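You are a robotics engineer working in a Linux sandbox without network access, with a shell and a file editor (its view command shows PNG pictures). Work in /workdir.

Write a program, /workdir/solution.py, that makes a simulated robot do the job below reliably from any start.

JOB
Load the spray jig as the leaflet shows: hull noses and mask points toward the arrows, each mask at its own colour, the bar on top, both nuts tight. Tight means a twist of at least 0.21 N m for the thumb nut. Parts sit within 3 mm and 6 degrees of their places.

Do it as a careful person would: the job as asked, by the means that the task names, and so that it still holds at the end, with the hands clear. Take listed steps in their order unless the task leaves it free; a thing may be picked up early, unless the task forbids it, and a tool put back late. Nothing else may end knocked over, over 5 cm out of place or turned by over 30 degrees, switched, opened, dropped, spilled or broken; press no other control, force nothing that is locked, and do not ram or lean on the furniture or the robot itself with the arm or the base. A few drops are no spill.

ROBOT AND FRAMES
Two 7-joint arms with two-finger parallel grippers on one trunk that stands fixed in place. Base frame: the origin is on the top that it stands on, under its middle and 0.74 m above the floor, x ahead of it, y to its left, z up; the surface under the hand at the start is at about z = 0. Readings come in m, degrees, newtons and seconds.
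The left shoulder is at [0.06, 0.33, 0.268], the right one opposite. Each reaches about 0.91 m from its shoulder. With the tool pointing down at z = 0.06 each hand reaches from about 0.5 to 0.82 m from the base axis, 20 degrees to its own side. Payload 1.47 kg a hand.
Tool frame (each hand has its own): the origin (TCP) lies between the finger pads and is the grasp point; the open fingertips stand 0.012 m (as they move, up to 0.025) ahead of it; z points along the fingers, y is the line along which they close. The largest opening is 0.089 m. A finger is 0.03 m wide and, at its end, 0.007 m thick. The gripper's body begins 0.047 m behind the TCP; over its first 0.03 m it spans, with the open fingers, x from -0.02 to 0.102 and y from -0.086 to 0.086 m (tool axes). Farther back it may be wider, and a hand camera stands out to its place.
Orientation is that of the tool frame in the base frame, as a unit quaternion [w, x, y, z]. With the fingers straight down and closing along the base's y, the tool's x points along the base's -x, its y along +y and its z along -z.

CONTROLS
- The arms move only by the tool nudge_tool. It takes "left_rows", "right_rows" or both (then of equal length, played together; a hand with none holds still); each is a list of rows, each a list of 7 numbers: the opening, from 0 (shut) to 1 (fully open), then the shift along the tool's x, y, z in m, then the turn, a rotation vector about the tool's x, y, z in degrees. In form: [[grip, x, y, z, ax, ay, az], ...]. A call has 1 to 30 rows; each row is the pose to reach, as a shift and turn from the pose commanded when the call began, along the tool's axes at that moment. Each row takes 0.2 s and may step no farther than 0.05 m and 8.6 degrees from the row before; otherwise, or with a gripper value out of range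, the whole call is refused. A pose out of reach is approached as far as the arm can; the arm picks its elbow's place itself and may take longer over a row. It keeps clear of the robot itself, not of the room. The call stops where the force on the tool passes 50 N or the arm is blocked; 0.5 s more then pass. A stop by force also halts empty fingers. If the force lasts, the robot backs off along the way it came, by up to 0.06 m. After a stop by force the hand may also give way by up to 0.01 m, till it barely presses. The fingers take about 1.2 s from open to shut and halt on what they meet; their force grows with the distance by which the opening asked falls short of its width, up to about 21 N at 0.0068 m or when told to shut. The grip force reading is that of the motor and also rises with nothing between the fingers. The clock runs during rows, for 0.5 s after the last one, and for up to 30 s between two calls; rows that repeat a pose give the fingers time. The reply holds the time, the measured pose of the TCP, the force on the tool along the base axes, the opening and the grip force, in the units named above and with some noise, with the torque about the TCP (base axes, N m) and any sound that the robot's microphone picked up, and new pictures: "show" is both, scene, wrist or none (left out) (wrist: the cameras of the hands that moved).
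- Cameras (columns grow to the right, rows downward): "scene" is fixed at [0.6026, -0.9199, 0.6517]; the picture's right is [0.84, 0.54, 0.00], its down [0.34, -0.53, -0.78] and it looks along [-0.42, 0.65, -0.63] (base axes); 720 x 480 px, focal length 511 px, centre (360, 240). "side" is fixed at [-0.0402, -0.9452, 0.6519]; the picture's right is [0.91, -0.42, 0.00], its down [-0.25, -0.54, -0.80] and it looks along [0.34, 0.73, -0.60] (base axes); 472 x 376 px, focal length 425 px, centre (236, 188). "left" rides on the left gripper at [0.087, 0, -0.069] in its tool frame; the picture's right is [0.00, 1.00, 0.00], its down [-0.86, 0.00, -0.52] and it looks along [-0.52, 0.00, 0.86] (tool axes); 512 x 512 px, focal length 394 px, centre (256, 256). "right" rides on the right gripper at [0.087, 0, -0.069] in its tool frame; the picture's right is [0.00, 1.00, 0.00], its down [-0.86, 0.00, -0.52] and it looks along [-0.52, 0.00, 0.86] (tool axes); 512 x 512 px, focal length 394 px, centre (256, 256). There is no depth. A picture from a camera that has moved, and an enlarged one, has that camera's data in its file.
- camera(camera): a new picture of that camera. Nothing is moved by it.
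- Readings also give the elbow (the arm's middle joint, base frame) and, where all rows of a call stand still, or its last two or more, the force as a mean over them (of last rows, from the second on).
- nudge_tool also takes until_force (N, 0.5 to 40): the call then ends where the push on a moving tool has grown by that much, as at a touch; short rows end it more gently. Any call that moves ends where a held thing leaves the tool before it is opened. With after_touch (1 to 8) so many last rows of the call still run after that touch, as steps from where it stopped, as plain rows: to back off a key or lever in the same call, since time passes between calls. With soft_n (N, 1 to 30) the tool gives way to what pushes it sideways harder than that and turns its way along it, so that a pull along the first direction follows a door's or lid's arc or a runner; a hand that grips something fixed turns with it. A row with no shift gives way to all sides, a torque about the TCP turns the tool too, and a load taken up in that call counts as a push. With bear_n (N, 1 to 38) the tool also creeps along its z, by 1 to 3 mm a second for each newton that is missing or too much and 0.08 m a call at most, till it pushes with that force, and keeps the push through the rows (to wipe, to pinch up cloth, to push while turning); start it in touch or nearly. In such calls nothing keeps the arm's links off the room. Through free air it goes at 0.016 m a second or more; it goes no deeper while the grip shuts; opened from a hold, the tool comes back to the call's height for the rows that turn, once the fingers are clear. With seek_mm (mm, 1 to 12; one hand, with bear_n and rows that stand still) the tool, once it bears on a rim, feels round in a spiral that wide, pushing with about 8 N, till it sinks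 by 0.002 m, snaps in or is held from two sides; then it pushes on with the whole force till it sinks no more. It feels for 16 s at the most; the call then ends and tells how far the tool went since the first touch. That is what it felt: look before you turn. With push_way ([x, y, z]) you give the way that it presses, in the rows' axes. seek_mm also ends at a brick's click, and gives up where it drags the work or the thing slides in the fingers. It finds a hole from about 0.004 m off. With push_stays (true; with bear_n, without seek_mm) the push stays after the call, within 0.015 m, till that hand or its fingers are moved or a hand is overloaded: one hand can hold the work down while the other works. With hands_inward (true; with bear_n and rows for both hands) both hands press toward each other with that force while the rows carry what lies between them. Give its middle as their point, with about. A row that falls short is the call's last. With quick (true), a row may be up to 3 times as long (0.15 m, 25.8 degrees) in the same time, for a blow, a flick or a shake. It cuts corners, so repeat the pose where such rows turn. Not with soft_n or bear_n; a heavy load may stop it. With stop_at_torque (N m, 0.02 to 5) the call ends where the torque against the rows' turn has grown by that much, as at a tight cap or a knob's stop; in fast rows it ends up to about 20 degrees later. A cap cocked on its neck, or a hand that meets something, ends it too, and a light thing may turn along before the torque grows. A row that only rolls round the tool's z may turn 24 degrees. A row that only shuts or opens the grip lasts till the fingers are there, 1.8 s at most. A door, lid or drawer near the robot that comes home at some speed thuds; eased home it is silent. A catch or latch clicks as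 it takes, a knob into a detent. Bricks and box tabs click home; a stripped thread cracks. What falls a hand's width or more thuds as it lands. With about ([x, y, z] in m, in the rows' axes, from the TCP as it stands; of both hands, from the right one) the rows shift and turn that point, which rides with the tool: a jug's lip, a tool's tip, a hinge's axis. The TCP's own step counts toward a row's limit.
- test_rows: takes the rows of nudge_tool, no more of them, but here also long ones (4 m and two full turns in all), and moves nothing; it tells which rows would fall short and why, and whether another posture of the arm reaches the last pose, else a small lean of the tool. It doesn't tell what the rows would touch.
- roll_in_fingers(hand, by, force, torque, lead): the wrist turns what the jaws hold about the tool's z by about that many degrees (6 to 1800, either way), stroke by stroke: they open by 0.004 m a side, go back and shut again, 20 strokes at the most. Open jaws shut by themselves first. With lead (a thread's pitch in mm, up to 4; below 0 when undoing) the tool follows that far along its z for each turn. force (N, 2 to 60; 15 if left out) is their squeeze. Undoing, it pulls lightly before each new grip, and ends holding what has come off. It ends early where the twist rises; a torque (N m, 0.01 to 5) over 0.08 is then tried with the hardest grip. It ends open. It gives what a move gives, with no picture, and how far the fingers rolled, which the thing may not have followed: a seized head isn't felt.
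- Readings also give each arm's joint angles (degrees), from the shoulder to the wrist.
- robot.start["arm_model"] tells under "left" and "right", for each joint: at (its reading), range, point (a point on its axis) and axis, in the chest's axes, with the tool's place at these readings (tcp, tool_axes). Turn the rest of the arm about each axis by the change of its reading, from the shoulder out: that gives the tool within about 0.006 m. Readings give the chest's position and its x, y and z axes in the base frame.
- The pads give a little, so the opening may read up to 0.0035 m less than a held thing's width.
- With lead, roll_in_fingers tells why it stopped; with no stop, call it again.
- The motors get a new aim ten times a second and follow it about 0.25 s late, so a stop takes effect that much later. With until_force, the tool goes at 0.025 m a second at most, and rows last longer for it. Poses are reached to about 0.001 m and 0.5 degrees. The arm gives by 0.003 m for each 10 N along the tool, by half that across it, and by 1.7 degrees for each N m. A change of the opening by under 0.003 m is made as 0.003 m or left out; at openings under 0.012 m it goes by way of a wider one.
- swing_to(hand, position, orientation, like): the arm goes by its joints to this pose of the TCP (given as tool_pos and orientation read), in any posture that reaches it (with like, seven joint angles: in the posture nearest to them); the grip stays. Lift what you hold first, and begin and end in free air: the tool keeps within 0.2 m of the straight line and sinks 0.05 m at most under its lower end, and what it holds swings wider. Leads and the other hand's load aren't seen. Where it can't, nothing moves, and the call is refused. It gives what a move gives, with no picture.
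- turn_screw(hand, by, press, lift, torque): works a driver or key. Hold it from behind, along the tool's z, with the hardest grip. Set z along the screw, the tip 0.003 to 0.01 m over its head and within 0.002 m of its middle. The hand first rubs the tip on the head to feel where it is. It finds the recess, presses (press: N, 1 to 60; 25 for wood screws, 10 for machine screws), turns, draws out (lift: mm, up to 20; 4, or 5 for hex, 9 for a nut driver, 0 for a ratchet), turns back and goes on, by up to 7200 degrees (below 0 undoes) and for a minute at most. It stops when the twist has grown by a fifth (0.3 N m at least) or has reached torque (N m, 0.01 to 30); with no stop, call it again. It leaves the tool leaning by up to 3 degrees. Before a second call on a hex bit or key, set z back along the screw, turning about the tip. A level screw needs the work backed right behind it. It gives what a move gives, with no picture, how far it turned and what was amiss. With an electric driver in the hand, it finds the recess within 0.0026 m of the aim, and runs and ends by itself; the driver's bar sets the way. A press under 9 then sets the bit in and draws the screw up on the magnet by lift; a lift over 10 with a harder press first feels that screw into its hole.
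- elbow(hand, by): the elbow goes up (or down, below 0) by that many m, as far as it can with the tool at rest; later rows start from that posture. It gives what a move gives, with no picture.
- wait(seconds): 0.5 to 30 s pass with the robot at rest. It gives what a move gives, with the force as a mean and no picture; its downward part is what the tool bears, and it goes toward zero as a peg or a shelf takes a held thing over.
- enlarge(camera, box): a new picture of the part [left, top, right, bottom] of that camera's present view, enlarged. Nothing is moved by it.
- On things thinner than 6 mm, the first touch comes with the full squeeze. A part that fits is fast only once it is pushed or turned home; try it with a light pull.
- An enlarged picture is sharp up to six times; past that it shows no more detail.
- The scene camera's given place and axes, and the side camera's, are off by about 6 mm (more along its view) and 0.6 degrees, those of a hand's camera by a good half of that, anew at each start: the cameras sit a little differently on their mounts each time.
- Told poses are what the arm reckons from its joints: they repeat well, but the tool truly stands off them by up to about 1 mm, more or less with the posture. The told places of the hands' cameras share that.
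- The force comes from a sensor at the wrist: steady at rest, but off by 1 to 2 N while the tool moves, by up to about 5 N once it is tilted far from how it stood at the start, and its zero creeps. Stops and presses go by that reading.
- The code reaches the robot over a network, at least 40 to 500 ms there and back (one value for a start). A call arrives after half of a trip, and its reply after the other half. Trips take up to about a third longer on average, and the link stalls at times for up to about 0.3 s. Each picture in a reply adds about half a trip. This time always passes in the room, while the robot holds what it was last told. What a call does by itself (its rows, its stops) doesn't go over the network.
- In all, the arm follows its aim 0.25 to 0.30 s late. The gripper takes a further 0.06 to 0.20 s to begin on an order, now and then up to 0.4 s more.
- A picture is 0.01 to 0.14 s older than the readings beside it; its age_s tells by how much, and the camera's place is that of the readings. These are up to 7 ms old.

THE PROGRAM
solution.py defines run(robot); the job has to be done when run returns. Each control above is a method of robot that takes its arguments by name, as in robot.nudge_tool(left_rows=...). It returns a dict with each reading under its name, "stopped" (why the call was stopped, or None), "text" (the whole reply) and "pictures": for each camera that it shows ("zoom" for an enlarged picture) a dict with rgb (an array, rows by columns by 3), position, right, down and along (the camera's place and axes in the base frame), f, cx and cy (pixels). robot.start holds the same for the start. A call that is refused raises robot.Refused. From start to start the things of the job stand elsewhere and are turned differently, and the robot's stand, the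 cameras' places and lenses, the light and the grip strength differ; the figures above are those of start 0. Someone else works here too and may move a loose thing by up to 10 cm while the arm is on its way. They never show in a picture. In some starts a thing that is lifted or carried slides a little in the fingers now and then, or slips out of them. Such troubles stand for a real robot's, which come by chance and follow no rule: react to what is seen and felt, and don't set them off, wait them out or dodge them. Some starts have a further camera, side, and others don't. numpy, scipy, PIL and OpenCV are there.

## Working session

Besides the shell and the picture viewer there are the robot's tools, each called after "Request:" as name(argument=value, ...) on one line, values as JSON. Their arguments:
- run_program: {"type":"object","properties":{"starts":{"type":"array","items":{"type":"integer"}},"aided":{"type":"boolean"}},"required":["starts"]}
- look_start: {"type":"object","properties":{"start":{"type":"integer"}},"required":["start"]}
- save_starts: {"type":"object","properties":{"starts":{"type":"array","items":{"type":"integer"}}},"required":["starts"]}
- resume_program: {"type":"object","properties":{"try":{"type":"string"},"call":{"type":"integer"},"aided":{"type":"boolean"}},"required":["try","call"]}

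Start 0 reads:
t: 0.0
left_tool_pos: [0.3841, -0.0746, 0.3515]
left_orientation: [0.0, 0.0, 1.0, 0.0]
left_contact_force: [0.0, 0.0, 0.0]
left_moment: [0.0, 0.0, 0.0]
left_width: 0.0888
left_grasp_force: 0.1
left_joint angles: [48.3, 8.4, 3.3, 86.5, -0.5, 85.1, -128.4]
left_elbow: [0.1209, 0.257, 0.5502]
right_tool_pos: [0.3624, -0.5168, 0.3153]
right_orientation: [0.0, 0.0, 1.0, 0.0]
right_contact_force: [0.0, 0.0, 0.0]
right_moment: [0.0, 0.0, 0.0]
right_width: 0.0888
right_grasp_force: 0.0
right_joint angles: [-57.7, -26.1, 20.8, 125.8, 9.2, 79.0, 139.4]
right_elbow: [0.0301, -0.2479, 0.5531]
chest position: [0.0001, 0.0001, 0.268]
chest axes: [[1.0, 0.0, 0.0], [0.0, 1.0, 0.0], [0.0, 0.0, 1.0]]
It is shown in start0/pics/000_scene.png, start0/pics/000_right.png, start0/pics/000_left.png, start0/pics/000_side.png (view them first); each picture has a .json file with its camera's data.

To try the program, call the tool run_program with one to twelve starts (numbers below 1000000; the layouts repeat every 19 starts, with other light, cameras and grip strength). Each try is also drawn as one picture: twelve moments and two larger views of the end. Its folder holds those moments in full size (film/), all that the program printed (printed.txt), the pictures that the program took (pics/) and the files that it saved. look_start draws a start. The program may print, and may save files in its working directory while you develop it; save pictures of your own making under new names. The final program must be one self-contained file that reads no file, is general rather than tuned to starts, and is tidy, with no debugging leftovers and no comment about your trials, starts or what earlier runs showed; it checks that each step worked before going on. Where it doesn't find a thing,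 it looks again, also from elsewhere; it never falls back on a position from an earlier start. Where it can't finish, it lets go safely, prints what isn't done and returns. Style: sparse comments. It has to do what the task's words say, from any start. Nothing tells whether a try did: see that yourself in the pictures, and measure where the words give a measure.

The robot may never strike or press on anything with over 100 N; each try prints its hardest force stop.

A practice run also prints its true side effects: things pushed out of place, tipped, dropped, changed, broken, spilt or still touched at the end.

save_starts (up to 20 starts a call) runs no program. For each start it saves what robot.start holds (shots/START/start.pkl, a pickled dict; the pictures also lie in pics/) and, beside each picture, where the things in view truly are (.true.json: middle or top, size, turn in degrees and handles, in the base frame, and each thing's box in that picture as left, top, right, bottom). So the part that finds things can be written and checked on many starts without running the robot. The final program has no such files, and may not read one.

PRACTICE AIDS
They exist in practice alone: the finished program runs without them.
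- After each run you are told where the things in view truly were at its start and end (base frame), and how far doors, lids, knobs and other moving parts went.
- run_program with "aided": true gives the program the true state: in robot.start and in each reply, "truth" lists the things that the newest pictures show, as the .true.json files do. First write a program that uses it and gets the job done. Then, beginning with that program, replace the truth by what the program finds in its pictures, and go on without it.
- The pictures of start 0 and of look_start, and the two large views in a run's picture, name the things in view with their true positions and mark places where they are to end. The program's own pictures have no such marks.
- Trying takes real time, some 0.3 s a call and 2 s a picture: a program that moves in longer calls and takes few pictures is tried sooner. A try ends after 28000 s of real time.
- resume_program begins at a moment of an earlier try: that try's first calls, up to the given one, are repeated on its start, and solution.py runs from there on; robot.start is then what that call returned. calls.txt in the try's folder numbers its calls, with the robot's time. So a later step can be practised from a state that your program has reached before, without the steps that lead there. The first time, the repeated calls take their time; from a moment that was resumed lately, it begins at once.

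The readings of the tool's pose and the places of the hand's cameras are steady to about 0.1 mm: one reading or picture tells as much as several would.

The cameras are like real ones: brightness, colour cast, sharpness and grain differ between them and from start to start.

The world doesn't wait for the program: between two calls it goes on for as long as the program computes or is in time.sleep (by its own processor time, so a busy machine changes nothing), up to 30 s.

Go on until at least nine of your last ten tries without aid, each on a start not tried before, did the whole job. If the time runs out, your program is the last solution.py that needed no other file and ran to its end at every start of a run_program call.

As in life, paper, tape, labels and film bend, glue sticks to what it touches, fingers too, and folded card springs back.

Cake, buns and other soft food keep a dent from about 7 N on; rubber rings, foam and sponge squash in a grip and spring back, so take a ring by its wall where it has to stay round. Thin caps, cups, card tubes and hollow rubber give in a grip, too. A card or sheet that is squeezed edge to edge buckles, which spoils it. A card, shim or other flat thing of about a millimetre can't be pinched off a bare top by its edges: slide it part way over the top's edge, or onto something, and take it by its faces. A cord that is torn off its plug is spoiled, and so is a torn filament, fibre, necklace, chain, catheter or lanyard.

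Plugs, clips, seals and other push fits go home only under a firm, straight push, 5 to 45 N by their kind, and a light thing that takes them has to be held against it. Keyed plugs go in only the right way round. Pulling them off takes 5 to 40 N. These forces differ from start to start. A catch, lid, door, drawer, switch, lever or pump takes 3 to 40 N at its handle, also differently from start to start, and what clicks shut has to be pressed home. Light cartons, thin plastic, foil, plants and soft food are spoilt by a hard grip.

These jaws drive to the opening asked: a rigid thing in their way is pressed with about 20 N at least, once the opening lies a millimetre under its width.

```bash
cd /workdir; ls -laR . | head -50; cat start0/pics/*.json; nproc; free -g; python3 -V
```

```text
.:
total 16
drwxr-xr-x  4 agent agent 4096 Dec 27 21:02 .
drwxr-xr-x 22 root  root  4096 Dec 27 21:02 ..
drwxr-xr-x  2 agent agent 4096 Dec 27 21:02 pics
drwxr-xr-x  3 agent agent 4096 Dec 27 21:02 start0

./pics:
total 8
drwxr-xr-x 2 agent agent 4096 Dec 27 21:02 .
drwxr-xr-x 4 agent agent 4096 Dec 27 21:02 ..

./start0:
total 12
drwxr-xr-x 3 agent agent 4096 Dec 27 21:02 .
drwxr-xr-x 4 agent agent 4096 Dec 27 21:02 ..
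drwxr-xr-x 2 agent agent 4096 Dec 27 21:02 pics

./start0/pics:
total 1388
drwxr-xr-x 2 agent agent   4096 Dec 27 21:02 .
drwxr-xr-x 3 agent agent   4096 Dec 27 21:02 ..
-rw-r--r-- 1 agent agent    196 Jan  1  1970 000_left.json
-rw-r--r-- 1 agent agent 365993 Jan  1  1970 000_left.png
-rw-r--r-- 1 agent agent    194 Jan  1  1970 000_right.json
-rw-r--r-- 1 agent agent 303611 Jan  1  1970 000_right.png
-rw-r--r-- 1 agent agent    198 Jan  1  1970 000_scene.json
-rw-r--r-- 1 agent agent 438142 Jan  1  1970 000_scene.png
-rw-r--r-- 1 agent agent    200 Jan  1  1970 000_side.json
-rw-r--r-- 1 agent agent 279584 Jan  1  1970 000_side.png
{"position": [0.2977, -0.0753, 0.4207], "right": [0.0002, 1.0, 0.0009], "down": [0.8566, -0.0006, 0.5159], "along": [0.5159, 0.0006, -0.8566], "f": 394.3, "cx": 256.0, "cy": 256.0, "age_s": 0.046}{"position": [0.2748, -0.5164, 0.384], "right": [0.0009, 1.0, 0.0012], "down": [0.8568, -0.0014, 0.5157], "along": [0.5157, 0.0005, -0.8568], "f": 394.3, "cx": 256.0, "cy": 256.0, "age_s": 0.03}{"position": [0.6026, -0.9199, 0.6517], "right": [0.8402, 0.5423, 0.0], "down": [0.3401, -0.5269, -0.7789], "along": [-0.4224, 0.6544, -0.6271], "f": 510.9, "cx": 360.0, "cy": 240.0, "age_s": 0.031}{"position": [-0.0402, -0.9452, 0.6519], "right": [0.9064, -0.4224, 0.0], "down": [-0.2519, -0.5405, -0.8027], "along": [0.3391, 0.7276, -0.5963], "f": 424.8, "cx": 236.0, "cy": 188.0, "age_s": 0.037}2
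               total        used        free      shared  buff/cache   available
Mem:               3           0           3           0           0           3
Swap:              0           0           0
Python 3.13.15
```

View /workdir/start0/pics/000_scene.png

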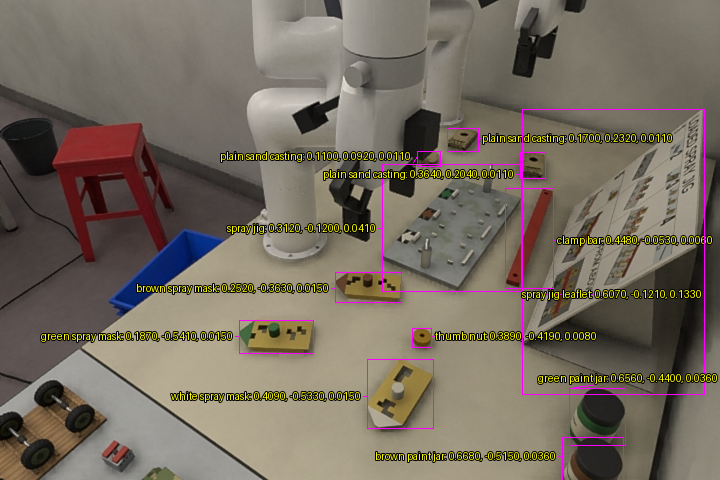

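View /workdir/start0/pics/000_right.png

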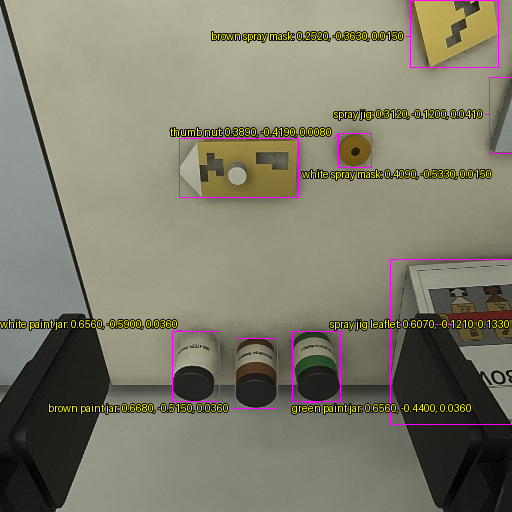

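View /workdir/start0/pics/000_left.png

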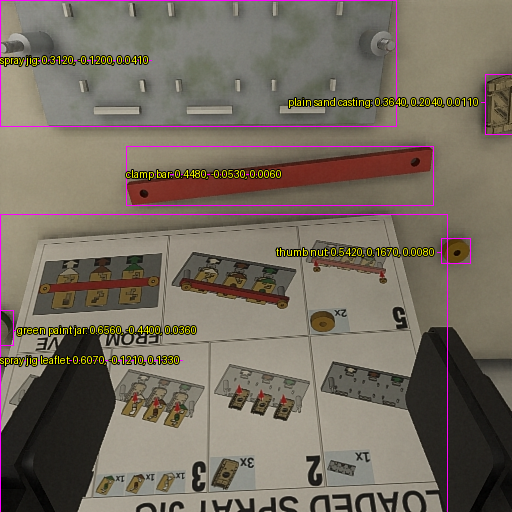

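View /workdir/start0/pics/000_side.png

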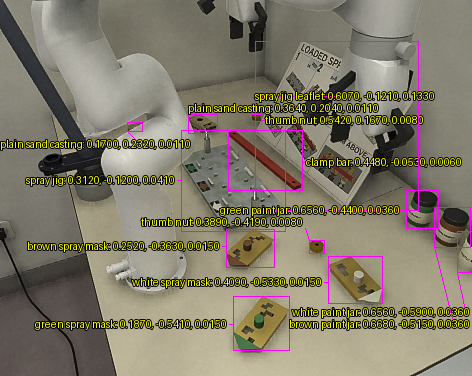

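Request:
save_starts(starts=[0,1,2,3,4,5,6,7,8,9,10,11,12,13,14,15,16,17,18])

```text
shots/0: start.pkl, pics/000_scene.true.json, pics/000_right.true.json, pics/000_left.true.json, pics/000_side.true.json
shots/1: start.pkl, pics/000_scene.true.json, pics/000_right.true.json, pics/000_left.true.json, pics/000_side.true.json
shots/2: start.pkl, pics/000_scene.true.json, pics/000_right.true.json, pics/000_left.true.json, pics/000_side.true.json
shots/3: start.pkl, pics/000_scene.true.json, pics/000_right.true.json, pics/000_left.true.json, pics/000_side.true.json
shots/4: start.pkl, pics/000_scene.true.json, pics/000_right.true.json, pics/000_left.true.json, pics/000_side.true.json
shots/5: start.pkl, pics/000_scene.true.json, pics/000_right.true.json, pics/000_left.true.json, pics/000_side.true.json
shots/6: start.pkl, pics/000_scene.true.json, pics/000_right.true.json, pics/000_left.true.json, pics/000_side.true.json
shots/7: start.pkl, pics/000_scene.true.json, pics/000_right.true.json, pics/000_left.true.json, pics/000_side.true.json
shots/8: start.pkl, pics/000_scene.true.json, pics/000_right.true.json, pics/000_left.true.json, pics/000_side.true.json
shots/9: start.pkl, pics/000_scene.true.json, pics/000_right.true.json, pics/000_left.true.json, pics/000_side.true.json
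shots/10: start.pkl, pics/000_scene.true.json, pics/000_right.true.json, pics/000_left.true.json, pics/000_side.true.json
shots/11: start.pkl, pics/000_scene.true.json, pics/000_right.true.json, pics/000_left.true.json, pics/000_side.true.json
shots/12: start.pkl, pics/000_scene.true.json, pics/000_right.true.json, pics/000_left.true.json, pics/000_side.true.json
shots/13: start.pkl, pics/000_scene.true.json, pics/000_right.true.json, pics/000_left.true.json, pics/000_side.true.json
shots/14: start.pkl, pics/000_scene.true.json, pics/000_right.true.json, pics/000_left.true.json, pics/000_side.true.json
shots/15: start.pkl, pics/000_scene.true.json, pics/000_right.true.json, pics/000_left.true.json, pics/000_side.true.json
shots/16: start.pkl, pics/000_scene.true.json, pics/000_right.true.json, pics/000_left.true.json, pics/000_side.true.json
shots/17: start.pkl, pics/000_scene.true.json, pics/000_right.true.json, pics/000_left.true.json, pics/000_side.true.json
shots/18: start.pkl, pics/000_scene.true.json, pics/000_right.true.json, pics/000_left.true.json, pics/000_side.true.json
```

```bash
cd /workdir; ls -R shots | head -40; cat shots/0/pics/*scene.true.json; pip list 2>/dev/null
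```

```text
shots:
0
1
10
11
12
13
14
15
16
17
18
2
3
4
5
6
7
8
9

shots/0:
pics
start.pkl

shots/0/pics:
000_left.json
000_left.png
000_left.true.json
000_right.json
000_right.png
000_right.true.json
000_scene.json
000_scene.png
000_scene.true.json
000_side.json
000_side.png
000_side.true.json

shots/1:
{"time_s": 0.0, "things": [{"name": "spray jig", "centre": [0.312, -0.12, 0.041], "size": [0.33, 0.158, 0.083], "yaw": -90.0, "tilt": 0, "foot_top_z": [0.0, 0.083], "box": [382, 164, 521, 291]}, {"name": "plain sand casting", "centre": [0.11, 0.092, 0.011], "size": [0.05, 0.104, 0.022], "yaw": 95.0, "tilt": 0, "foot_top_z": [0.0, 0.022], "box": [417, 151, 440, 166]}, {"name": "green spray mask", "centre": [0.187, -0.541, 0.015], "size": [0.057, 0.116, 0.029], "yaw": -60.0, "tilt": 0, "foot_top_z": [0.0, 0.029], "box": [239, 320, 313, 353]}, {"name": "plain sand casting", "centre": [0.364, 0.204, 0.011], "size": [0.05, 0.104, 0.022], "yaw": -166.0, "tilt": 0, "foot_top_z": [0.0, 0.022], "box": [520, 152, 545, 178]}, {"name": "brown spray mask", "centre": [0.252, -0.363, 0.015], "size": [0.057, 0.116, 0.029], "yaw": -63.0, "tilt": 0, "foot_top_z": [0.0, 0.029], "box": [335, 272, 401, 302]}, {"name": "plain sand casting", "centre": [0.17, 0.232, 0.011], "size": [0.05, 0.104, 0.022], "yaw": -178.0, "tilt": 0, "foot_top_z": [0.0, 0.022], "box": [447, 128, 478, 151]}, {"name": "white spray mask", "centre": [0.409, -0.533, 0.015], "size": [0.057, 0.116, 0.029], "yaw": 1.0, "tilt": 0, "foot_top_z": [0.0, 0.029], "box": [367, 359, 433, 428]}, {"name": "clamp bar", "centre": [0.448, -0.053, 0.006], "size": [0.33, 0.024, 0.012], "yaw": -83.0, "tilt": 0, "foot_top_z": [0.0, 0.012], "box": [505, 188, 553, 288]}, {"name": "thumb nut", "centre": [0.542, 0.167, 0.008], "size": [0.03, 0.03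, 0.015], "yaw": -79.0, "tilt": 0, "foot_top_z": [0.0, 0.015]}, {"name": "thumb nut", "centre": [0.389, -0.419, 0.008], "size": [0.03, 0.03, 0.015], "yaw": 30.0, "tilt": 0, "foot_top_z": [0.0, 0.015], "box": [412, 328, 431, 347]}, {"name": "spray jig leaflet", "centre": [0.607, -0.121, 0.133], "size": [0.42, 0.193, 0.265], "yaw": -86.0, "tilt": 0, "foot_top_z": [0.0, 0.265], "box": [522, 109, 704, 394]}, {"name": "white paint jar", "centre": [0.656, -0.59, 0.036], "size": [0.052, 0.052, 0.072], "yaw": -74.0, "tilt": 0, "foot_top_z": [0.0, 0.072]}, {"name": "green paint jar", "centre": [0.656, -0.44, 0.036], "size": [0.052, 0.052, 0.072], "yaw": -102.0, "tilt": 0, "foot_top_z": [0.0, 0.072], "box": [569, 388, 625, 445]}, {"name": "brown paint jar", "centre": [0.668, -0.515, 0.036], "size": [0.052, 0.052, 0.072], "yaw": -88.0, "tilt": 0, "foot_top_z": [0.0, 0.072], "box": [562, 437, 623, 480]}]}
```

```bash
cd /workdir; cat > summ.py <<'E'
import json,glob,pickle,sys
for s in range(19):
    d=pickle.load(open(f'shots/{s}/start.pkl','rb'))
    th={}
    for f in glob.glob(f'shots/{s}/pics/*.true.json'):
        for t in json.load(open(f))['things']:
            th[(t['name'],tuple(t['centre']))]=t
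    print('---',s,list(d['pictures']), d['left_tool_pos'],d['right_tool_pos'], d['chest position'])
    for k in sorted(th):
        t=th[k]
        if 'jar' in k[0]: continue
        print('  ',t['name'],t['centre'],t['size'],t['yaw'],t['tilt'],{a:b for a,b in t.items() if a not in('name','centre','size','yaw','tilt','box','foot_top_z')})
print(d.keys()); print(d['text']); print(d['arm_model'])
E
python3 summ.py; python3 -c "import cv2,scipy,numpy,PIL;print(cv2.__version__,scipy.__version__,numpy.__version__)"; python3 -c "import matplotlib"; which gcc
```

```text
--- 0 ['scene', 'right', 'left', 'side'] [0.3841, -0.0746, 0.3515] [0.3624, -0.5168, 0.3153] [0.0001, 0.0001, 0.268]
   brown spray mask [0.252, -0.363, 0.015] [0.057, 0.116, 0.029] -63.0 0 {}
   clamp bar [0.448, -0.053, 0.006] [0.33, 0.024, 0.012] -83.0 0 {}
   green spray mask [0.187, -0.541, 0.015] [0.057, 0.116, 0.029] -60.0 0 {}
   plain sand casting [0.11, 0.092, 0.011] [0.05, 0.104, 0.022] 95.0 0 {}
   plain sand casting [0.17, 0.232, 0.011] [0.05, 0.104, 0.022] -178.0 0 {}
   plain sand casting [0.364, 0.204, 0.011] [0.05, 0.104, 0.022] -166.0 0 {}
   spray jig [0.312, -0.12, 0.041] [0.33, 0.158, 0.083] -90.0 0 {}
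   spray jig leaflet [0.607, -0.121, 0.133] [0.42, 0.193, 0.265] -86.0 0 {}
   thumb nut [0.389, -0.419, 0.008] [0.03, 0.03, 0.015] 30.0 0 {}
   thumb nut [0.542, 0.167, 0.008] [0.03, 0.03, 0.015] -79.0 0 {}
   white spray mask [0.409, -0.533, 0.015] [0.057, 0.116, 0.029] 1.0 0 {}
--- 1 ['scene', 'right', 'left', 'side'] [0.4308, 0.1684, 0.3008] [0.4052, -0.2249, 0.306] [0.0002, 0.0001, 0.268]
   brown spray mask [0.257, -0.179, 0.015] [0.057, 0.116, 0.029] 2.0 0 {}
   clamp bar [0.446, 0.08, 0.006] [0.33, 0.024, 0.012] -92.0 0 {}
   green spray mask [0.242, -0.318, 0.015] [0.057, 0.116, 0.029] -30.0 0 {}
   plain sand casting [0.241, 0.362, 0.011] [0.05, 0.104, 0.022] -49.0 0 {}
   plain sand casting [0.423, 0.557, 0.011] [0.05, 0.104, 0.022] 86.0 0 {}
   plain sand casting [0.514, 0.414, 0.011] [0.05, 0.104, 0.022] 90.0 0 {}
   spray jig [0.312, 0.08, 0.041] [0.33, 0.158, 0.083] -90.0 0 {}
   spray jig leaflet [0.615, 0.08, 0.133] [0.42, 0.193, 0.265] -90.0 0 {}
   thumb nut [0.373, -0.143, 0.008] [0.03, 0.03, 0.015] 57.0 0 {}
   thumb nut [0.379, 0.348, 0.008] [0.03, 0.03, 0.015] -71.0 0 {}
   white spray mask [0.352, -0.253, 0.015] [0.057, 0.116, 0.029] 12.0 0 {}
--- 2 ['scene', 'right', 'left', 'side'] [0.398, 0.2356, 0.2811] [0.3781, -0.1019, 0.3188] [-0.0001, 0.0001, 0.2681]
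   brown spray mask [0.289, -0.081, 0.015] [0.057, 0.116, 0.029] -90.0 0 {}
   clamp bar [0.441, 0.18, 0.006] [0.33, 0.024, 0.012] -90.0 0 {}
   green spray mask [0.204, -0.342, 0.015] [0.057, 0.116, 0.029] 115.0 0 {}
   plain sand casting [0.249, 0.577, 0.011] [0.05, 0.104, 0.022] -123.0 0 {}
   plain sand casting [0.377, 0.547, 0.011] [0.05, 0.104, 0.022] 98.0 0 {}
   plain sand casting [0.38, 0.245, 0.011] [0.05, 0.104, 0.022] -175.0 0 {}
   spray jig [0.215, 0.16, 0.041] [0.33, 0.158, 0.083] -86.0 0 {}
   spray jig leaflet [0.588, 0.191, 0.133] [0.42, 0.193, 0.265] -93.0 0 {}
   thumb nut [0.436, 0.392, 0.008] [0.03, 0.03, 0.015] -85.0 0 {}
   thumb nut [0.504, -0.125, 0.008] [0.03, 0.03, 0.015] 126.0 0 {}
   white spray mask [0.338, -0.202, 0.015] [0.057, 0.116, 0.029] 86.0 0 {}
--- 3 ['scene', 'right', 'left', 'side'] [0.4225, 0.189, 0.2954] [0.3729, -0.1208, 0.2964] [0.0001, -0.0001, 0.268]
   brown spray mask [0.196, -0.111, 0.015] [0.057, 0.116, 0.029] -82.0 0 {}
   clamp bar [0.391, 0.13, 0.006] [0.33, 0.024, 0.012] -90.0 0 {}
   green spray mask [0.406, -0.323, 0.015] [0.057, 0.116, 0.029] 51.0 0 {}
   plain sand casting [0.112, 0.479, 0.011] [0.05, 0.104, 0.022] 28.0 0 {}
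   plain sand casting [0.261, 0.406, 0.011] [0.05, 0.104, 0.022] -145.0 0 {}
   plain sand casting [0.396, 0.508, 0.011] [0.05, 0.104, 0.022] -14.0 0 {}
   spray jig [0.262, 0.13, 0.041] [0.33, 0.158, 0.083] -90.0 0 {}
   spray jig leaflet [0.524, 0.189, 0.133] [0.42, 0.193, 0.265] -88.0 0 {}
   thumb nut [0.385, 0.417, 0.008] [0.03, 0.03, 0.015] 173.0 0 {}
   thumb nut [0.413, -0.083, 0.008] [0.03, 0.03, 0.015] -18.0 0 {}
   white spray mask [0.307, -0.2, 0.015] [0.057, 0.116, 0.029] 91.0 0 {}
--- 4 ['scene', 'right', 'left', 'side'] [0.4419, 0.2847, 0.2592] [0.3847, -0.0751, 0.3513] [-0.0001, -0.0001, 0.268]
   brown spray mask [0.192, -0.056, 0.015] [0.057, 0.116, 0.029] -82.0 0 {}
   clamp bar [0.44, 0.129, 0.006] [0.33, 0.024, 0.012] -92.0 0 {}
   green spray mask [0.176, -0.251, 0.015] [0.057, 0.116, 0.029] 41.0 0 {}
   plain sand casting [0.261, 0.667, 0.011] [0.05, 0.104, 0.022] 10.0 0 {}
   plain sand casting [0.302, 0.429, 0.011] [0.05, 0.104, 0.022] -79.0 0 {}
   plain sand casting [0.306, 0.515, 0.011] [0.05, 0.104, 0.022] -103.0 0 {}
   spray jig [0.312, 0.18, 0.041] [0.33, 0.158, 0.083] -90.0 0 {}
   spray jig leaflet [0.594, 0.166, 0.133] [0.42, 0.193, 0.265] -88.0 0 {}
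   thumb nut [0.29, -0.051, 0.008] [0.03, 0.03, 0.015] -164.0 0 {}
   thumb nut [0.447, 0.397, 0.008] [0.03, 0.03, 0.015] -105.0 0 {}
   white spray mask [0.331, -0.154, 0.015] [0.057, 0.116, 0.029] 92.0 0 {}
--- 5 ['scene', 'right', 'left', 'side'] [0.3889, -0.044, 0.3085] [0.4112, -0.446, 0.271] [0.0001, 0.0001, 0.268]
   brown spray mask [0.294, -0.357, 0.015] [0.057, 0.116, 0.029] -86.0 0 {}
   clamp bar [0.452, -0.16, 0.006] [0.33, 0.024, 0.012] -91.0 0 {}
   green spray mask [0.145, -0.546, 0.015] [0.057, 0.116, 0.029] -64.0 0 {}
   plain sand casting [0.116, 0.043, 0.011] [0.05, 0.104, 0.022] -76.0 0 {}
   plain sand casting [0.278, 0.237, 0.011] [0.05, 0.104, 0.022] -61.0 0 {}
   plain sand casting [0.422, 0.313, 0.011] [0.05, 0.104, 0.022] 167.0 0 {}
   spray jig [0.312, -0.12, 0.041] [0.33, 0.158, 0.083] -90.0 0 {}
   spray jig leaflet [0.6, -0.145, 0.133] [0.42, 0.193, 0.265] -95.0 0 {}
   thumb nut [0.45, -0.395, 0.008] [0.03, 0.03, 0.015] -24.0 0 {}
   thumb nut [0.489, 0.134, 0.008] [0.03, 0.03, 0.015] -150.0 0 {}
   white spray mask [0.295, -0.482, 0.015] [0.057, 0.116, 0.029] 128.0 0 {}
--- 6 ['scene', 'right', 'left', 'side'] [0.3985, 0.2358, 0.3464] [0.3818, -0.0877, 0.306] [-0.0, -0.0001, 0.268]
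   brown spray mask [0.177, -0.068, 0.015] [0.057, 0.116, 0.029] -140.0 0 {}
   clamp bar [0.446, 0.148, 0.006] [0.33, 0.024, 0.012] -95.0 0 {}
   green spray mask [0.38, -0.284, 0.015] [0.057, 0.116, 0.029] 174.0 0 {}
   plain sand casting [0.174, 0.469, 0.011] [0.05, 0.104, 0.022] 87.0 0 {}
   plain sand casting [0.402, 0.544, 0.011] [0.05, 0.104, 0.022] -142.0 0 {}
   plain sand casting [0.574, 0.436, 0.011] [0.05, 0.104, 0.022] 124.0 0 {}
   spray jig [0.312, 0.18, 0.041] [0.33, 0.158, 0.083] -90.0 0 {}
   spray jig leaflet [0.616, 0.142, 0.133] [0.42, 0.193, 0.265] -89.0 0 {}
   thumb nut [0.362, -0.056, 0.008] [0.03, 0.03, 0.015] -22.0 0 {}
   thumb nut [0.392, 0.437, 0.008] [0.03, 0.03, 0.015] 179.0 0 {}
   white spray mask [0.326, -0.152, 0.015] [0.057, 0.116, 0.029] 116.0 0 {}
--- 7 ['scene', 'right', 'left', 'side'] [0.1345, 0.6142, 0.265] [0.3865, -0.0597, 0.3566] [0.0, -0.0001, 0.2679]
   brown spray mask [0.354, -0.053, 0.015] [0.057, 0.116, 0.029] -99.0 0 {}
   clamp bar [0.426, 0.173, 0.006] [0.33, 0.024, 0.012] -90.0 0 {}
   green spray mask [0.168, -0.206, 0.015] [0.057, 0.116, 0.029] -59.0 0 {}
   plain sand casting [0.234, 0.516, 0.011] [0.05, 0.104, 0.022] -153.0 0 {}
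   plain sand casting [0.28, 0.644, 0.011] [0.05, 0.104, 0.022] 71.0 0 {}
   plain sand casting [0.294, 0.403, 0.011] [0.05, 0.104, 0.022] -100.0 0 {}
   spray jig [0.312, 0.18, 0.041] [0.33, 0.158, 0.083] -90.0 0 {}
   spray jig leaflet [0.581, 0.197, 0.133] [0.42, 0.193, 0.265] -95.0 0 {}
   thumb nut [0.402, 0.438, 0.008] [0.03, 0.03, 0.015] 27.0 0 {}
   thumb nut [0.502, -0.104, 0.008] [0.03, 0.03, 0.015] -64.0 0 {}
   white spray mask [0.178, -0.071, 0.015] [0.057, 0.116, 0.029] 122.0 0 {}
--- 8 ['scene', 'right', 'left', 'side'] [0.3843, 0.0741, 0.3014] [0.3561, -0.2963, 0.363] [-0.0001, 0.0001, 0.2679]
   brown spray mask [0.281, -0.192, 0.015] [0.057, 0.116, 0.029] -78.0 0 {}
   clamp bar [0.378, 0.06, 0.006] [0.33, 0.024, 0.012] -88.0 0 {}
   green spray mask [0.276, -0.38, 0.015] [0.057, 0.116, 0.029] -82.0 0 {}
   plain sand casting [0.22, 0.528, 0.011] [0.05, 0.104, 0.022] 114.0 0 {}
   plain sand casting [0.281, 0.28, 0.011] [0.05, 0.104, 0.022] -92.0 0 {}
   plain sand casting [0.427, 0.451, 0.011] [0.05, 0.104, 0.022] 103.0 0 {}
   spray jig [0.262, 0.03, 0.041] [0.33, 0.158, 0.083] -90.0 0 {}
   spray jig leaflet [0.565, 0.03, 0.133] [0.42, 0.193, 0.265] -90.0 0 {}
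   thumb nut [0.383, 0.261, 0.008] [0.03, 0.03, 0.015] -106.0 0 {}
   thumb nut [0.398, -0.161, 0.008] [0.03, 0.03, 0.015] 12.0 0 {}
   white spray mask [0.266, -0.288, 0.015] [0.057, 0.116, 0.029] 89.0 0 {}
--- 9 ['scene', 'right', 'left', 'side'] [0.3904, -0.0319, 0.3298] [0.4341, -0.4733, 0.2727] [0.0001, 0.0001, 0.2681]
   brown spray mask [0.181, -0.237, 0.015] [0.057, 0.116, 0.029] -87.0 0 {}
   clamp bar [0.333, -0.037, 0.006] [0.33, 0.024, 0.012] -92.0 0 {}
   green spray mask [0.151, -0.488, 0.015] [0.057, 0.116, 0.029] -169.0 0 {}
   plain sand casting [0.06, 0.168, 0.011] [0.05, 0.104, 0.022] -71.0 0 {}
   plain sand casting [0.188, 0.278, 0.011] [0.05, 0.104, 0.022] -11.0 0 {}
   plain sand casting [0.214, 0.472, 0.011] [0.05, 0.104, 0.022] -18.0 0 {}
   spray jig [0.212, -0.02, 0.041] [0.33, 0.158, 0.083] -90.0 0 {}
   spray jig leaflet [0.478, 0.02, 0.133] [0.42, 0.193, 0.265] -89.0 0 {}
   thumb nut [0.278, -0.306, 0.008] [0.03, 0.03, 0.015] -120.0 0 {}
   thumb nut [0.405, 0.294, 0.008] [0.03, 0.03, 0.015] 173.0 0 {}
   white spray mask [0.22, -0.374, 0.015] [0.057, 0.116, 0.029] -89.0 0 {}
--- 10 ['scene', 'right', 'left', 'side'] [0.384, 0.0772, 0.3463] [0.4188, -0.3832, 0.328] [0.0, -0.0, 0.2681]
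   brown spray mask [0.25, -0.197, 0.015] [0.057, 0.116, 0.029] -102.0 0 {}
   clamp bar [0.433, -0.033, 0.006] [0.33, 0.024, 0.012] -94.0 0 {}
   green spray mask [0.456, -0.343, 0.015] [0.057, 0.116, 0.029] 129.0 0 {}
   plain sand casting [0.316, 0.338, 0.011] [0.05, 0.104, 0.022] -139.0 0 {}
   plain sand casting [0.352, 0.24, 0.011] [0.05, 0.104, 0.022] 95.0 0 {}
   plain sand casting [0.529, 0.376, 0.011] [0.05, 0.104, 0.022] 111.0 0 {}
   spray jig [0.312, 0.03, 0.041] [0.33, 0.158, 0.083] -90.0 0 {}
   spray jig leaflet [0.615, 0.03, 0.133] [0.42, 0.193, 0.265] -90.0 0 {}
   thumb nut [0.466, 0.203, 0.008] [0.03, 0.03, 0.015] 53.0 0 {}
   thumb nut [0.508, -0.229, 0.008] [0.03, 0.03, 0.015] 105.0 0 {}
   white spray mask [0.299, -0.323, 0.015] [0.057, 0.116, 0.029] 112.0 0 {}
--- 11 ['scene', 'right', 'left', 'side'] [0.3495, 0.1757, 0.3481] [0.3701, -0.1297, 0.3483] [-0.0, 0.0, 0.2679]
   brown spray mask [0.286, -0.056, 0.015] [0.057, 0.116, 0.029] -80.0 0 {}
   clamp bar [0.487, 0.159, 0.006] [0.33, 0.024, 0.012] -90.0 0 {}
   green spray mask [0.309, -0.285, 0.015] [0.057, 0.116, 0.029] -132.0 0 {}
   plain sand casting [0.172, 0.441, 0.011] [0.05, 0.104, 0.022] -53.0 0 {}
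   plain sand casting [0.312, 0.435, 0.011] [0.05, 0.104, 0.022] -121.0 0 {}
   plain sand casting [0.46, 0.542, 0.011] [0.05, 0.104, 0.022] -121.0 0 {}
   spray jig [0.284, 0.174, 0.041] [0.33, 0.158, 0.083] -94.0 0 {}
   spray jig leaflet [0.622, 0.187, 0.133] [0.42, 0.193, 0.265] -90.0 0 {}
   thumb nut [0.424, -0.031, 0.008] [0.03, 0.03, 0.015] -123.0 0 {}
   thumb nut [0.435, 0.441, 0.008] [0.03, 0.03, 0.015] -55.0 0 {}
   white spray mask [0.352, -0.156, 0.015] [0.057, 0.116, 0.029] 71.0 0 {}
--- 12 ['scene', 'right', 'left', 'side'] [0.3808, 0.2635, 0.3323] [0.3812, -0.0859, 0.3359] [-0.0, -0.0002, 0.268]
   brown spray mask [0.255, -0.051, 0.015] [0.057, 0.116, 0.029] 87.0 0 {}
   clamp bar [0.441, 0.18, 0.006] [0.33, 0.024, 0.012] -90.0 0 {}
   green spray mask [0.459, -0.307, 0.015] [0.057, 0.116, 0.029] 130.0 0 {}
   plain sand casting [0.219, 0.428, 0.011] [0.05, 0.104, 0.022] -11.0 0 {}
   plain sand casting [0.336, 0.555, 0.011] [0.05, 0.104, 0.022] -90.0 0 {}
   plain sand casting [0.483, 0.531, 0.011] [0.05, 0.104, 0.022] -51.0 0 {}
   spray jig [0.312, 0.18, 0.041] [0.33, 0.158, 0.083] -90.0 0 {}
   spray jig leaflet [0.591, 0.211, 0.133] [0.42, 0.193, 0.265] -83.0 0 {}
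   thumb nut [0.336, 0.441, 0.008] [0.03, 0.03, 0.015] -161.0 0 {}
   thumb nut [0.575, -0.058, 0.008] [0.03, 0.03, 0.015] -115.0 0 {}
   white spray mask [0.365, -0.169, 0.015] [0.057, 0.116, 0.029] 91.0 0 {}
--- 13 ['scene', 'right', 'left', 'side'] [0.5298, 0.0893, 0.3671] [0.3919, -0.2459, 0.3294] [-0.0001, 0.0003, 0.268]
   brown spray mask [0.351, -0.161, 0.015] [0.057, 0.116, 0.029] -88.0 0 {}
   clamp bar [0.396, 0.16, 0.006] [0.33, 0.024, 0.012] 91.0 0 {}
   green spray mask [0.293, -0.367, 0.015] [0.057, 0.116, 0.029] 48.0 0 {}
   plain sand casting [0.296, 0.321, 0.011] [0.05, 0.104, 0.022] -87.0 0 {}
   plain sand casting [0.299, 0.422, 0.011] [0.05, 0.104, 0.022] 84.0 0 {}
   plain sand casting [0.374, 0.52, 0.011] [0.05, 0.104, 0.022] -56.0 0 {}
   spray jig [0.235, 0.068, 0.041] [0.33, 0.158, 0.083] -99.0 0 {}
   spray jig leaflet [0.59, 0.097, 0.133] [0.42, 0.193, 0.265] -99.0 0 {}
   thumb nut [0.395, -0.232, 0.008] [0.03, 0.03, 0.015] -53.0 0 {}
   thumb nut [0.397, 0.374, 0.008] [0.03, 0.03, 0.015] 47.0 0 {}
   white spray mask [0.202, -0.235, 0.015] [0.057, 0.116, 0.029] 91.0 0 {}
--- 14 ['scene', 'right', 'left', 'side'] [0.396, 0.2394, 0.2925] [0.3846, -0.0737, 0.3051] [-0.0001, -0.0, 0.2679]
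   brown spray mask [0.162, -0.049, 0.015] [0.057, 0.116, 0.029] -91.0 0 {}
   clamp bar [0.372, 0.159, 0.006] [0.33, 0.024, 0.012] -91.0 0 {}
   green spray mask [0.416, -0.302, 0.015] [0.057, 0.116, 0.029] -21.0 0 {}
   plain sand casting [0.077, 0.473, 0.011] [0.05, 0.104, 0.022] 52.0 0 {}
   plain sand casting [0.276, 0.505, 0.011] [0.05, 0.104, 0.022] 144.0 0 {}
   plain sand casting [0.435, 0.578, 0.011] [0.05, 0.104, 0.022] -156.0 0 {}
   spray jig [0.262, 0.18, 0.041] [0.33, 0.158, 0.083] -90.0 0 {}
   spray jig leaflet [0.545, 0.195, 0.133] [0.42, 0.193, 0.265] -90.0 0 {}
   thumb nut [0.387, 0.42, 0.008] [0.03, 0.03, 0.015] 145.0 0 {}
   thumb nut [0.437, -0.071, 0.008] [0.03, 0.03, 0.015] 110.0 0 {}
   white spray mask [0.381, -0.165, 0.015] [0.057, 0.116, 0.029] 62.0 0 {}
--- 15 ['scene', 'right', 'left', 'side'] [0.43, 0.171, 0.2586] [0.4252, -0.1829, 0.3077] [-0.0001, 0.0, 0.268]
   brown spray mask [0.439, -0.177, 0.015] [0.057, 0.116, 0.029] -13.0 0 {}
   clamp bar [0.392, 0.136, 0.006] [0.33, 0.024, 0.012] -84.0 0 {}
   green spray mask [0.251, -0.334, 0.015] [0.057, 0.116, 0.029] 144.0 0 {}
   plain sand casting [0.207, 0.358, 0.011] [0.05, 0.104, 0.022] 102.0 0 {}
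   plain sand casting [0.213, 0.589, 0.011] [0.05, 0.104, 0.022] 61.0 0 {}
   plain sand casting [0.259, 0.457, 0.011] [0.05, 0.104, 0.022] -61.0 0 {}
   spray jig [0.262, 0.13, 0.041] [0.33, 0.158, 0.083] -90.0 0 {}
   spray jig leaflet [0.55, 0.214, 0.133] [0.42, 0.193, 0.265] -86.0 0 {}
   thumb nut [0.364, 0.383, 0.008] [0.03, 0.03, 0.015] 68.0 0 {}
   thumb nut [0.412, -0.074, 0.008] [0.03, 0.03, 0.015] -103.0 0 {}
   white spray mask [0.077, -0.195, 0.015] [0.057, 0.116, 0.029] 109.0 0 {}
--- 16 ['scene', 'right', 'left', 'side'] [0.3829, 0.2599, 0.3612] [0.4539, -0.089, 0.2721] [0.0, 0.0001, 0.2678]
   brown spray mask [0.187, -0.054, 0.015] [0.057, 0.116, 0.029] 95.0 0 {}
   clamp bar [0.438, 0.171, 0.006] [0.33, 0.024, 0.012] -95.0 0 {}
   green spray mask [0.439, -0.244, 0.015] [0.057, 0.116, 0.029] -91.0 0 {}
   plain sand casting [0.186, 0.42, 0.011] [0.05, 0.104, 0.022] -68.0 0 {}
   plain sand casting [0.321, 0.527, 0.011] [0.05, 0.104, 0.022] 4.0 0 {}
   plain sand casting [0.526, 0.504, 0.011] [0.05, 0.104, 0.022] 179.0 0 {}
   spray jig [0.312, 0.18, 0.041] [0.33, 0.158, 0.083] -90.0 0 {}
   spray jig leaflet [0.613, 0.181, 0.133] [0.42, 0.193, 0.265] -90.0 0 {}
   thumb nut [0.382, 0.404, 0.008] [0.03, 0.03, 0.015] -167.0 0 {}
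   thumb nut [0.403, -0.179, 0.008] [0.03, 0.03, 0.015] -5.0 0 {}
   white spray mask [0.209, -0.15, 0.015] [0.057, 0.116, 0.029] 90.0 0 {}
--- 17 ['scene', 'right', 'left', 'side'] [0.3677, 0.2804, 0.3522] [0.3812, -0.088, 0.3437] [-0.0, 0.0, 0.268]
   brown spray mask [0.331, -0.047, 0.015] [0.057, 0.116, 0.029] -84.0 0 {}
   clamp bar [0.403, 0.202, 0.006] [0.33, 0.024, 0.012] -87.0 0 {}
   green spray mask [0.28, -0.273, 0.015] [0.057, 0.116, 0.029] -1.0 0 {}
   plain sand casting [0.138, 0.536, 0.011] [0.05, 0.104, 0.022] -25.0 0 {}
   plain sand casting [0.215, 0.699, 0.011] [0.05, 0.104, 0.022] -132.0 0 {}
   plain sand casting [0.47, 0.471, 0.011] [0.05, 0.104, 0.022] 110.0 0 {}
   spray jig [0.262, 0.18, 0.041] [0.33, 0.158, 0.083] -90.0 0 {}
   spray jig leaflet [0.549, 0.181, 0.133] [0.42, 0.193, 0.265] -86.0 0 {}
   thumb nut [0.26, 0.396, 0.008] [0.03, 0.03, 0.015] 109.0 0 {}
   thumb nut [0.442, -0.133, 0.008] [0.03, 0.03, 0.015] 169.0 0 {}
   white spray mask [0.241, -0.126, 0.015] [0.057, 0.116, 0.029] 91.0 0 {}
--- 18 ['scene', 'right', 'left', 'side'] [0.3602, 0.1532, 0.3496] [0.3703, -0.1278, 0.335] [-0.0, -0.0001, 0.268]
   brown spray mask [0.339, -0.123, 0.015] [0.057, 0.116, 0.029] -103.0 0 {}
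   clamp bar [0.437, 0.05, 0.006] [0.33, 0.024, 0.012] -89.0 0 {}
   green spray mask [0.301, -0.368, 0.015] [0.057, 0.116, 0.029] -12.0 0 {}
   plain sand casting [0.159, 0.405, 0.011] [0.05, 0.104, 0.022] -81.0 0 {}
   plain sand casting [0.331, 0.557, 0.011] [0.05, 0.104, 0.022] -31.0 0 {}
   plain sand casting [0.388, 0.364, 0.011] [0.05, 0.104, 0.022] 86.0 0 {}
   spray jig [0.312, 0.13, 0.041] [0.33, 0.158, 0.083] -90.0 0 {}
   spray jig leaflet [0.615, 0.13, 0.133] [0.42, 0.193, 0.265] -90.0 0 {}
   thumb nut [0.423, 0.451, 0.008] [0.03, 0.03, 0.015] -122.0 0 {}
   thumb nut [0.506, -0.119, 0.008] [0.03, 0.03, 0.015] 172.0 0 {}
   white spray mask [0.502, -0.235, 0.015] [0.057, 0.116, 0.029] -104.0 0 {}
dict_keys(['stopped', 'text', 't', 'left_tool_pos', 'left_orientation', 'left_contact_force', 'left_moment', 'left_width', 'left_grasp_force', 'left_joint angles', 'left_elbow', 'right_tool_pos', 'right_orientation', 'right_contact_force', 'right_moment', 'right_width', 'right_grasp_force', 'right_joint angles', 'right_elbow', 'chest position', 'chest axes', 'head pan, tilt', 'pictures', 'arm_model'])
t: 0.0
left_tool_pos: [0.3602, 0.1532, 0.3496]
left_orientation: [0.0, 0.0, 1.0, 0.0]
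left_contact_force: [0.0, 0.0, 0.0]
left_moment: [0.0, 0.0, 0.0]
left_width: 0.0889
left_grasp_force: 0.1
left_joint angles: [61.5, -27.9, -23.4, 120.9, -10.7, 85.1, -138.5]
left_elbow: [0.033, 0.4229, 0.55]
right_tool_pos: [0.3703, -0.1278, 0.335]
right_orientation: [0.0, 0.0, 1.0, 0.0]
right_contact_force: [0.0, 0.0, 0.0]
right_moment: [0.0, 0.0, 0.0]
right_width: 0.0889
right_grasp_force: 0.1
right_joint angles: [61.4, -23.2, -22.7, 120.1, -8.9, 81.6, -138.4]
right_elbow: [0.0439, -0.402, 0.556]
chest position: [-0.0, -0.0001, 0.268]
chest axes: [[1.0, 0.0004, 0.0], [-0.0004, 1.0, 0.0], [0.0, 0.0, 1.0]]
head pan, tilt: [10.5, 60.0]
{'left': {'at': [61.47, -27.9, -23.37, 120.86, -10.74, 85.15, -138.54], 'range': [[-175.0, 175.0], [-116.0, 118.0], [-175.0, 175.0], [-3.0, 181.0], [-175.0, 175.0], [-95.0, 178.0], [-175.0, 175.0]], 'point': [[0.06, 0.33, 0.0], [0.06, 0.33, 0.0], [-0.0055, 0.4504, 0.259], [0.0332, 0.423, 0.2815], [0.3032, 0.2035, 0.3284], [0.3032, 0.2035, 0.3284], [0.3601, 0.1531, 0.2314]], 'axis': [[0.0, 0.0, -1.0], [0.8785, 0.4777, 0.0], [0.2235, -0.4111, -0.8838], [0.639, 0.7465, -0.1856], [-0.7465, 0.66, 0.0847], [0.6624, 0.7492, 0.0], [0.0, -0.0001, 1.0]], 'slides': [False, False, False, False, False, False, False], 'tcp': [0.3601, 0.1531, 0.0816], 'tool_axes': [[-1.0, 0.0004, 0.0], [0.0004, 1.0, 0.0001], [0.0, 0.0001, -1.0]]}, 'right': {'at': [61.4, -23.18, -22.75, 120.07, -8.85, 81.58, -138.38], 'range': [[-175.0, 175.0], [-116.0, 118.0], [-175.0, 175.0], [-3.0, 181.0], [-175.0, 175.0], [-95.0, 178.0], [-175.0, 175.0]], 'point': [[0.06, -0.33, 0.0], [0.06, -0.33, 0.0], [0.0048, -0.4313, 0.2694], [0.0439, -0.4019, 0.2884], [0.3135, -0.1783, 0.314], [0.3135, -0.1783, 0.314], [0.3703, -0.1278, 0.217]], 'axis': [[0.0, 0.0, 1.0], [-0.878, 0.4787, 0.0], [-0.1884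, -0.3456, 0.9193], [-0.6395, 0.7536, 0.1522], [0.7394, 0.6571, -0.1465], [-0.6643, 0.7475, 0.0], [0.0, 0.0, -1.0]], 'slides': [False, False, False, False, False, False, False], 'tcp': [0.3703, -0.1278, 0.0672], 'tool_axes': [[-1.0, -0.0001, 0.0], [-0.0001, 1.0, 0.0], [0.0, 0.0, -1.0]]}}
4.12.0 1.16.1 2.3.5Traceback (most recent call last):
  File "<string>", line 1, in <module>
    import matplotlib
ModuleNotFoundError: No module named 'matplotlib'
which: no gcc in (/usr/local/sbin:/usr/local/bin:/usr/sbin:/usr/bin:/sbin:/bin)
```

```bash
cd /workdir; mkdir -p v; python3 -c "
import cv2,numpy as np
for k,rng in enumerate([range(0,6),range(6,12),range(12,18)]):
    ims=[cv2.imread(f'shots/{s}/pics/000_scene.png') for s in rng]
    ims=[cv2.resize(i,(720,480)) for i in ims]
    cv2.imwrite(f'v/sc{k}.png',np.vstack([np.hstack(ims[i:i+2]) for i in (0,2,4)]))
"
```

```text
(no output)
```

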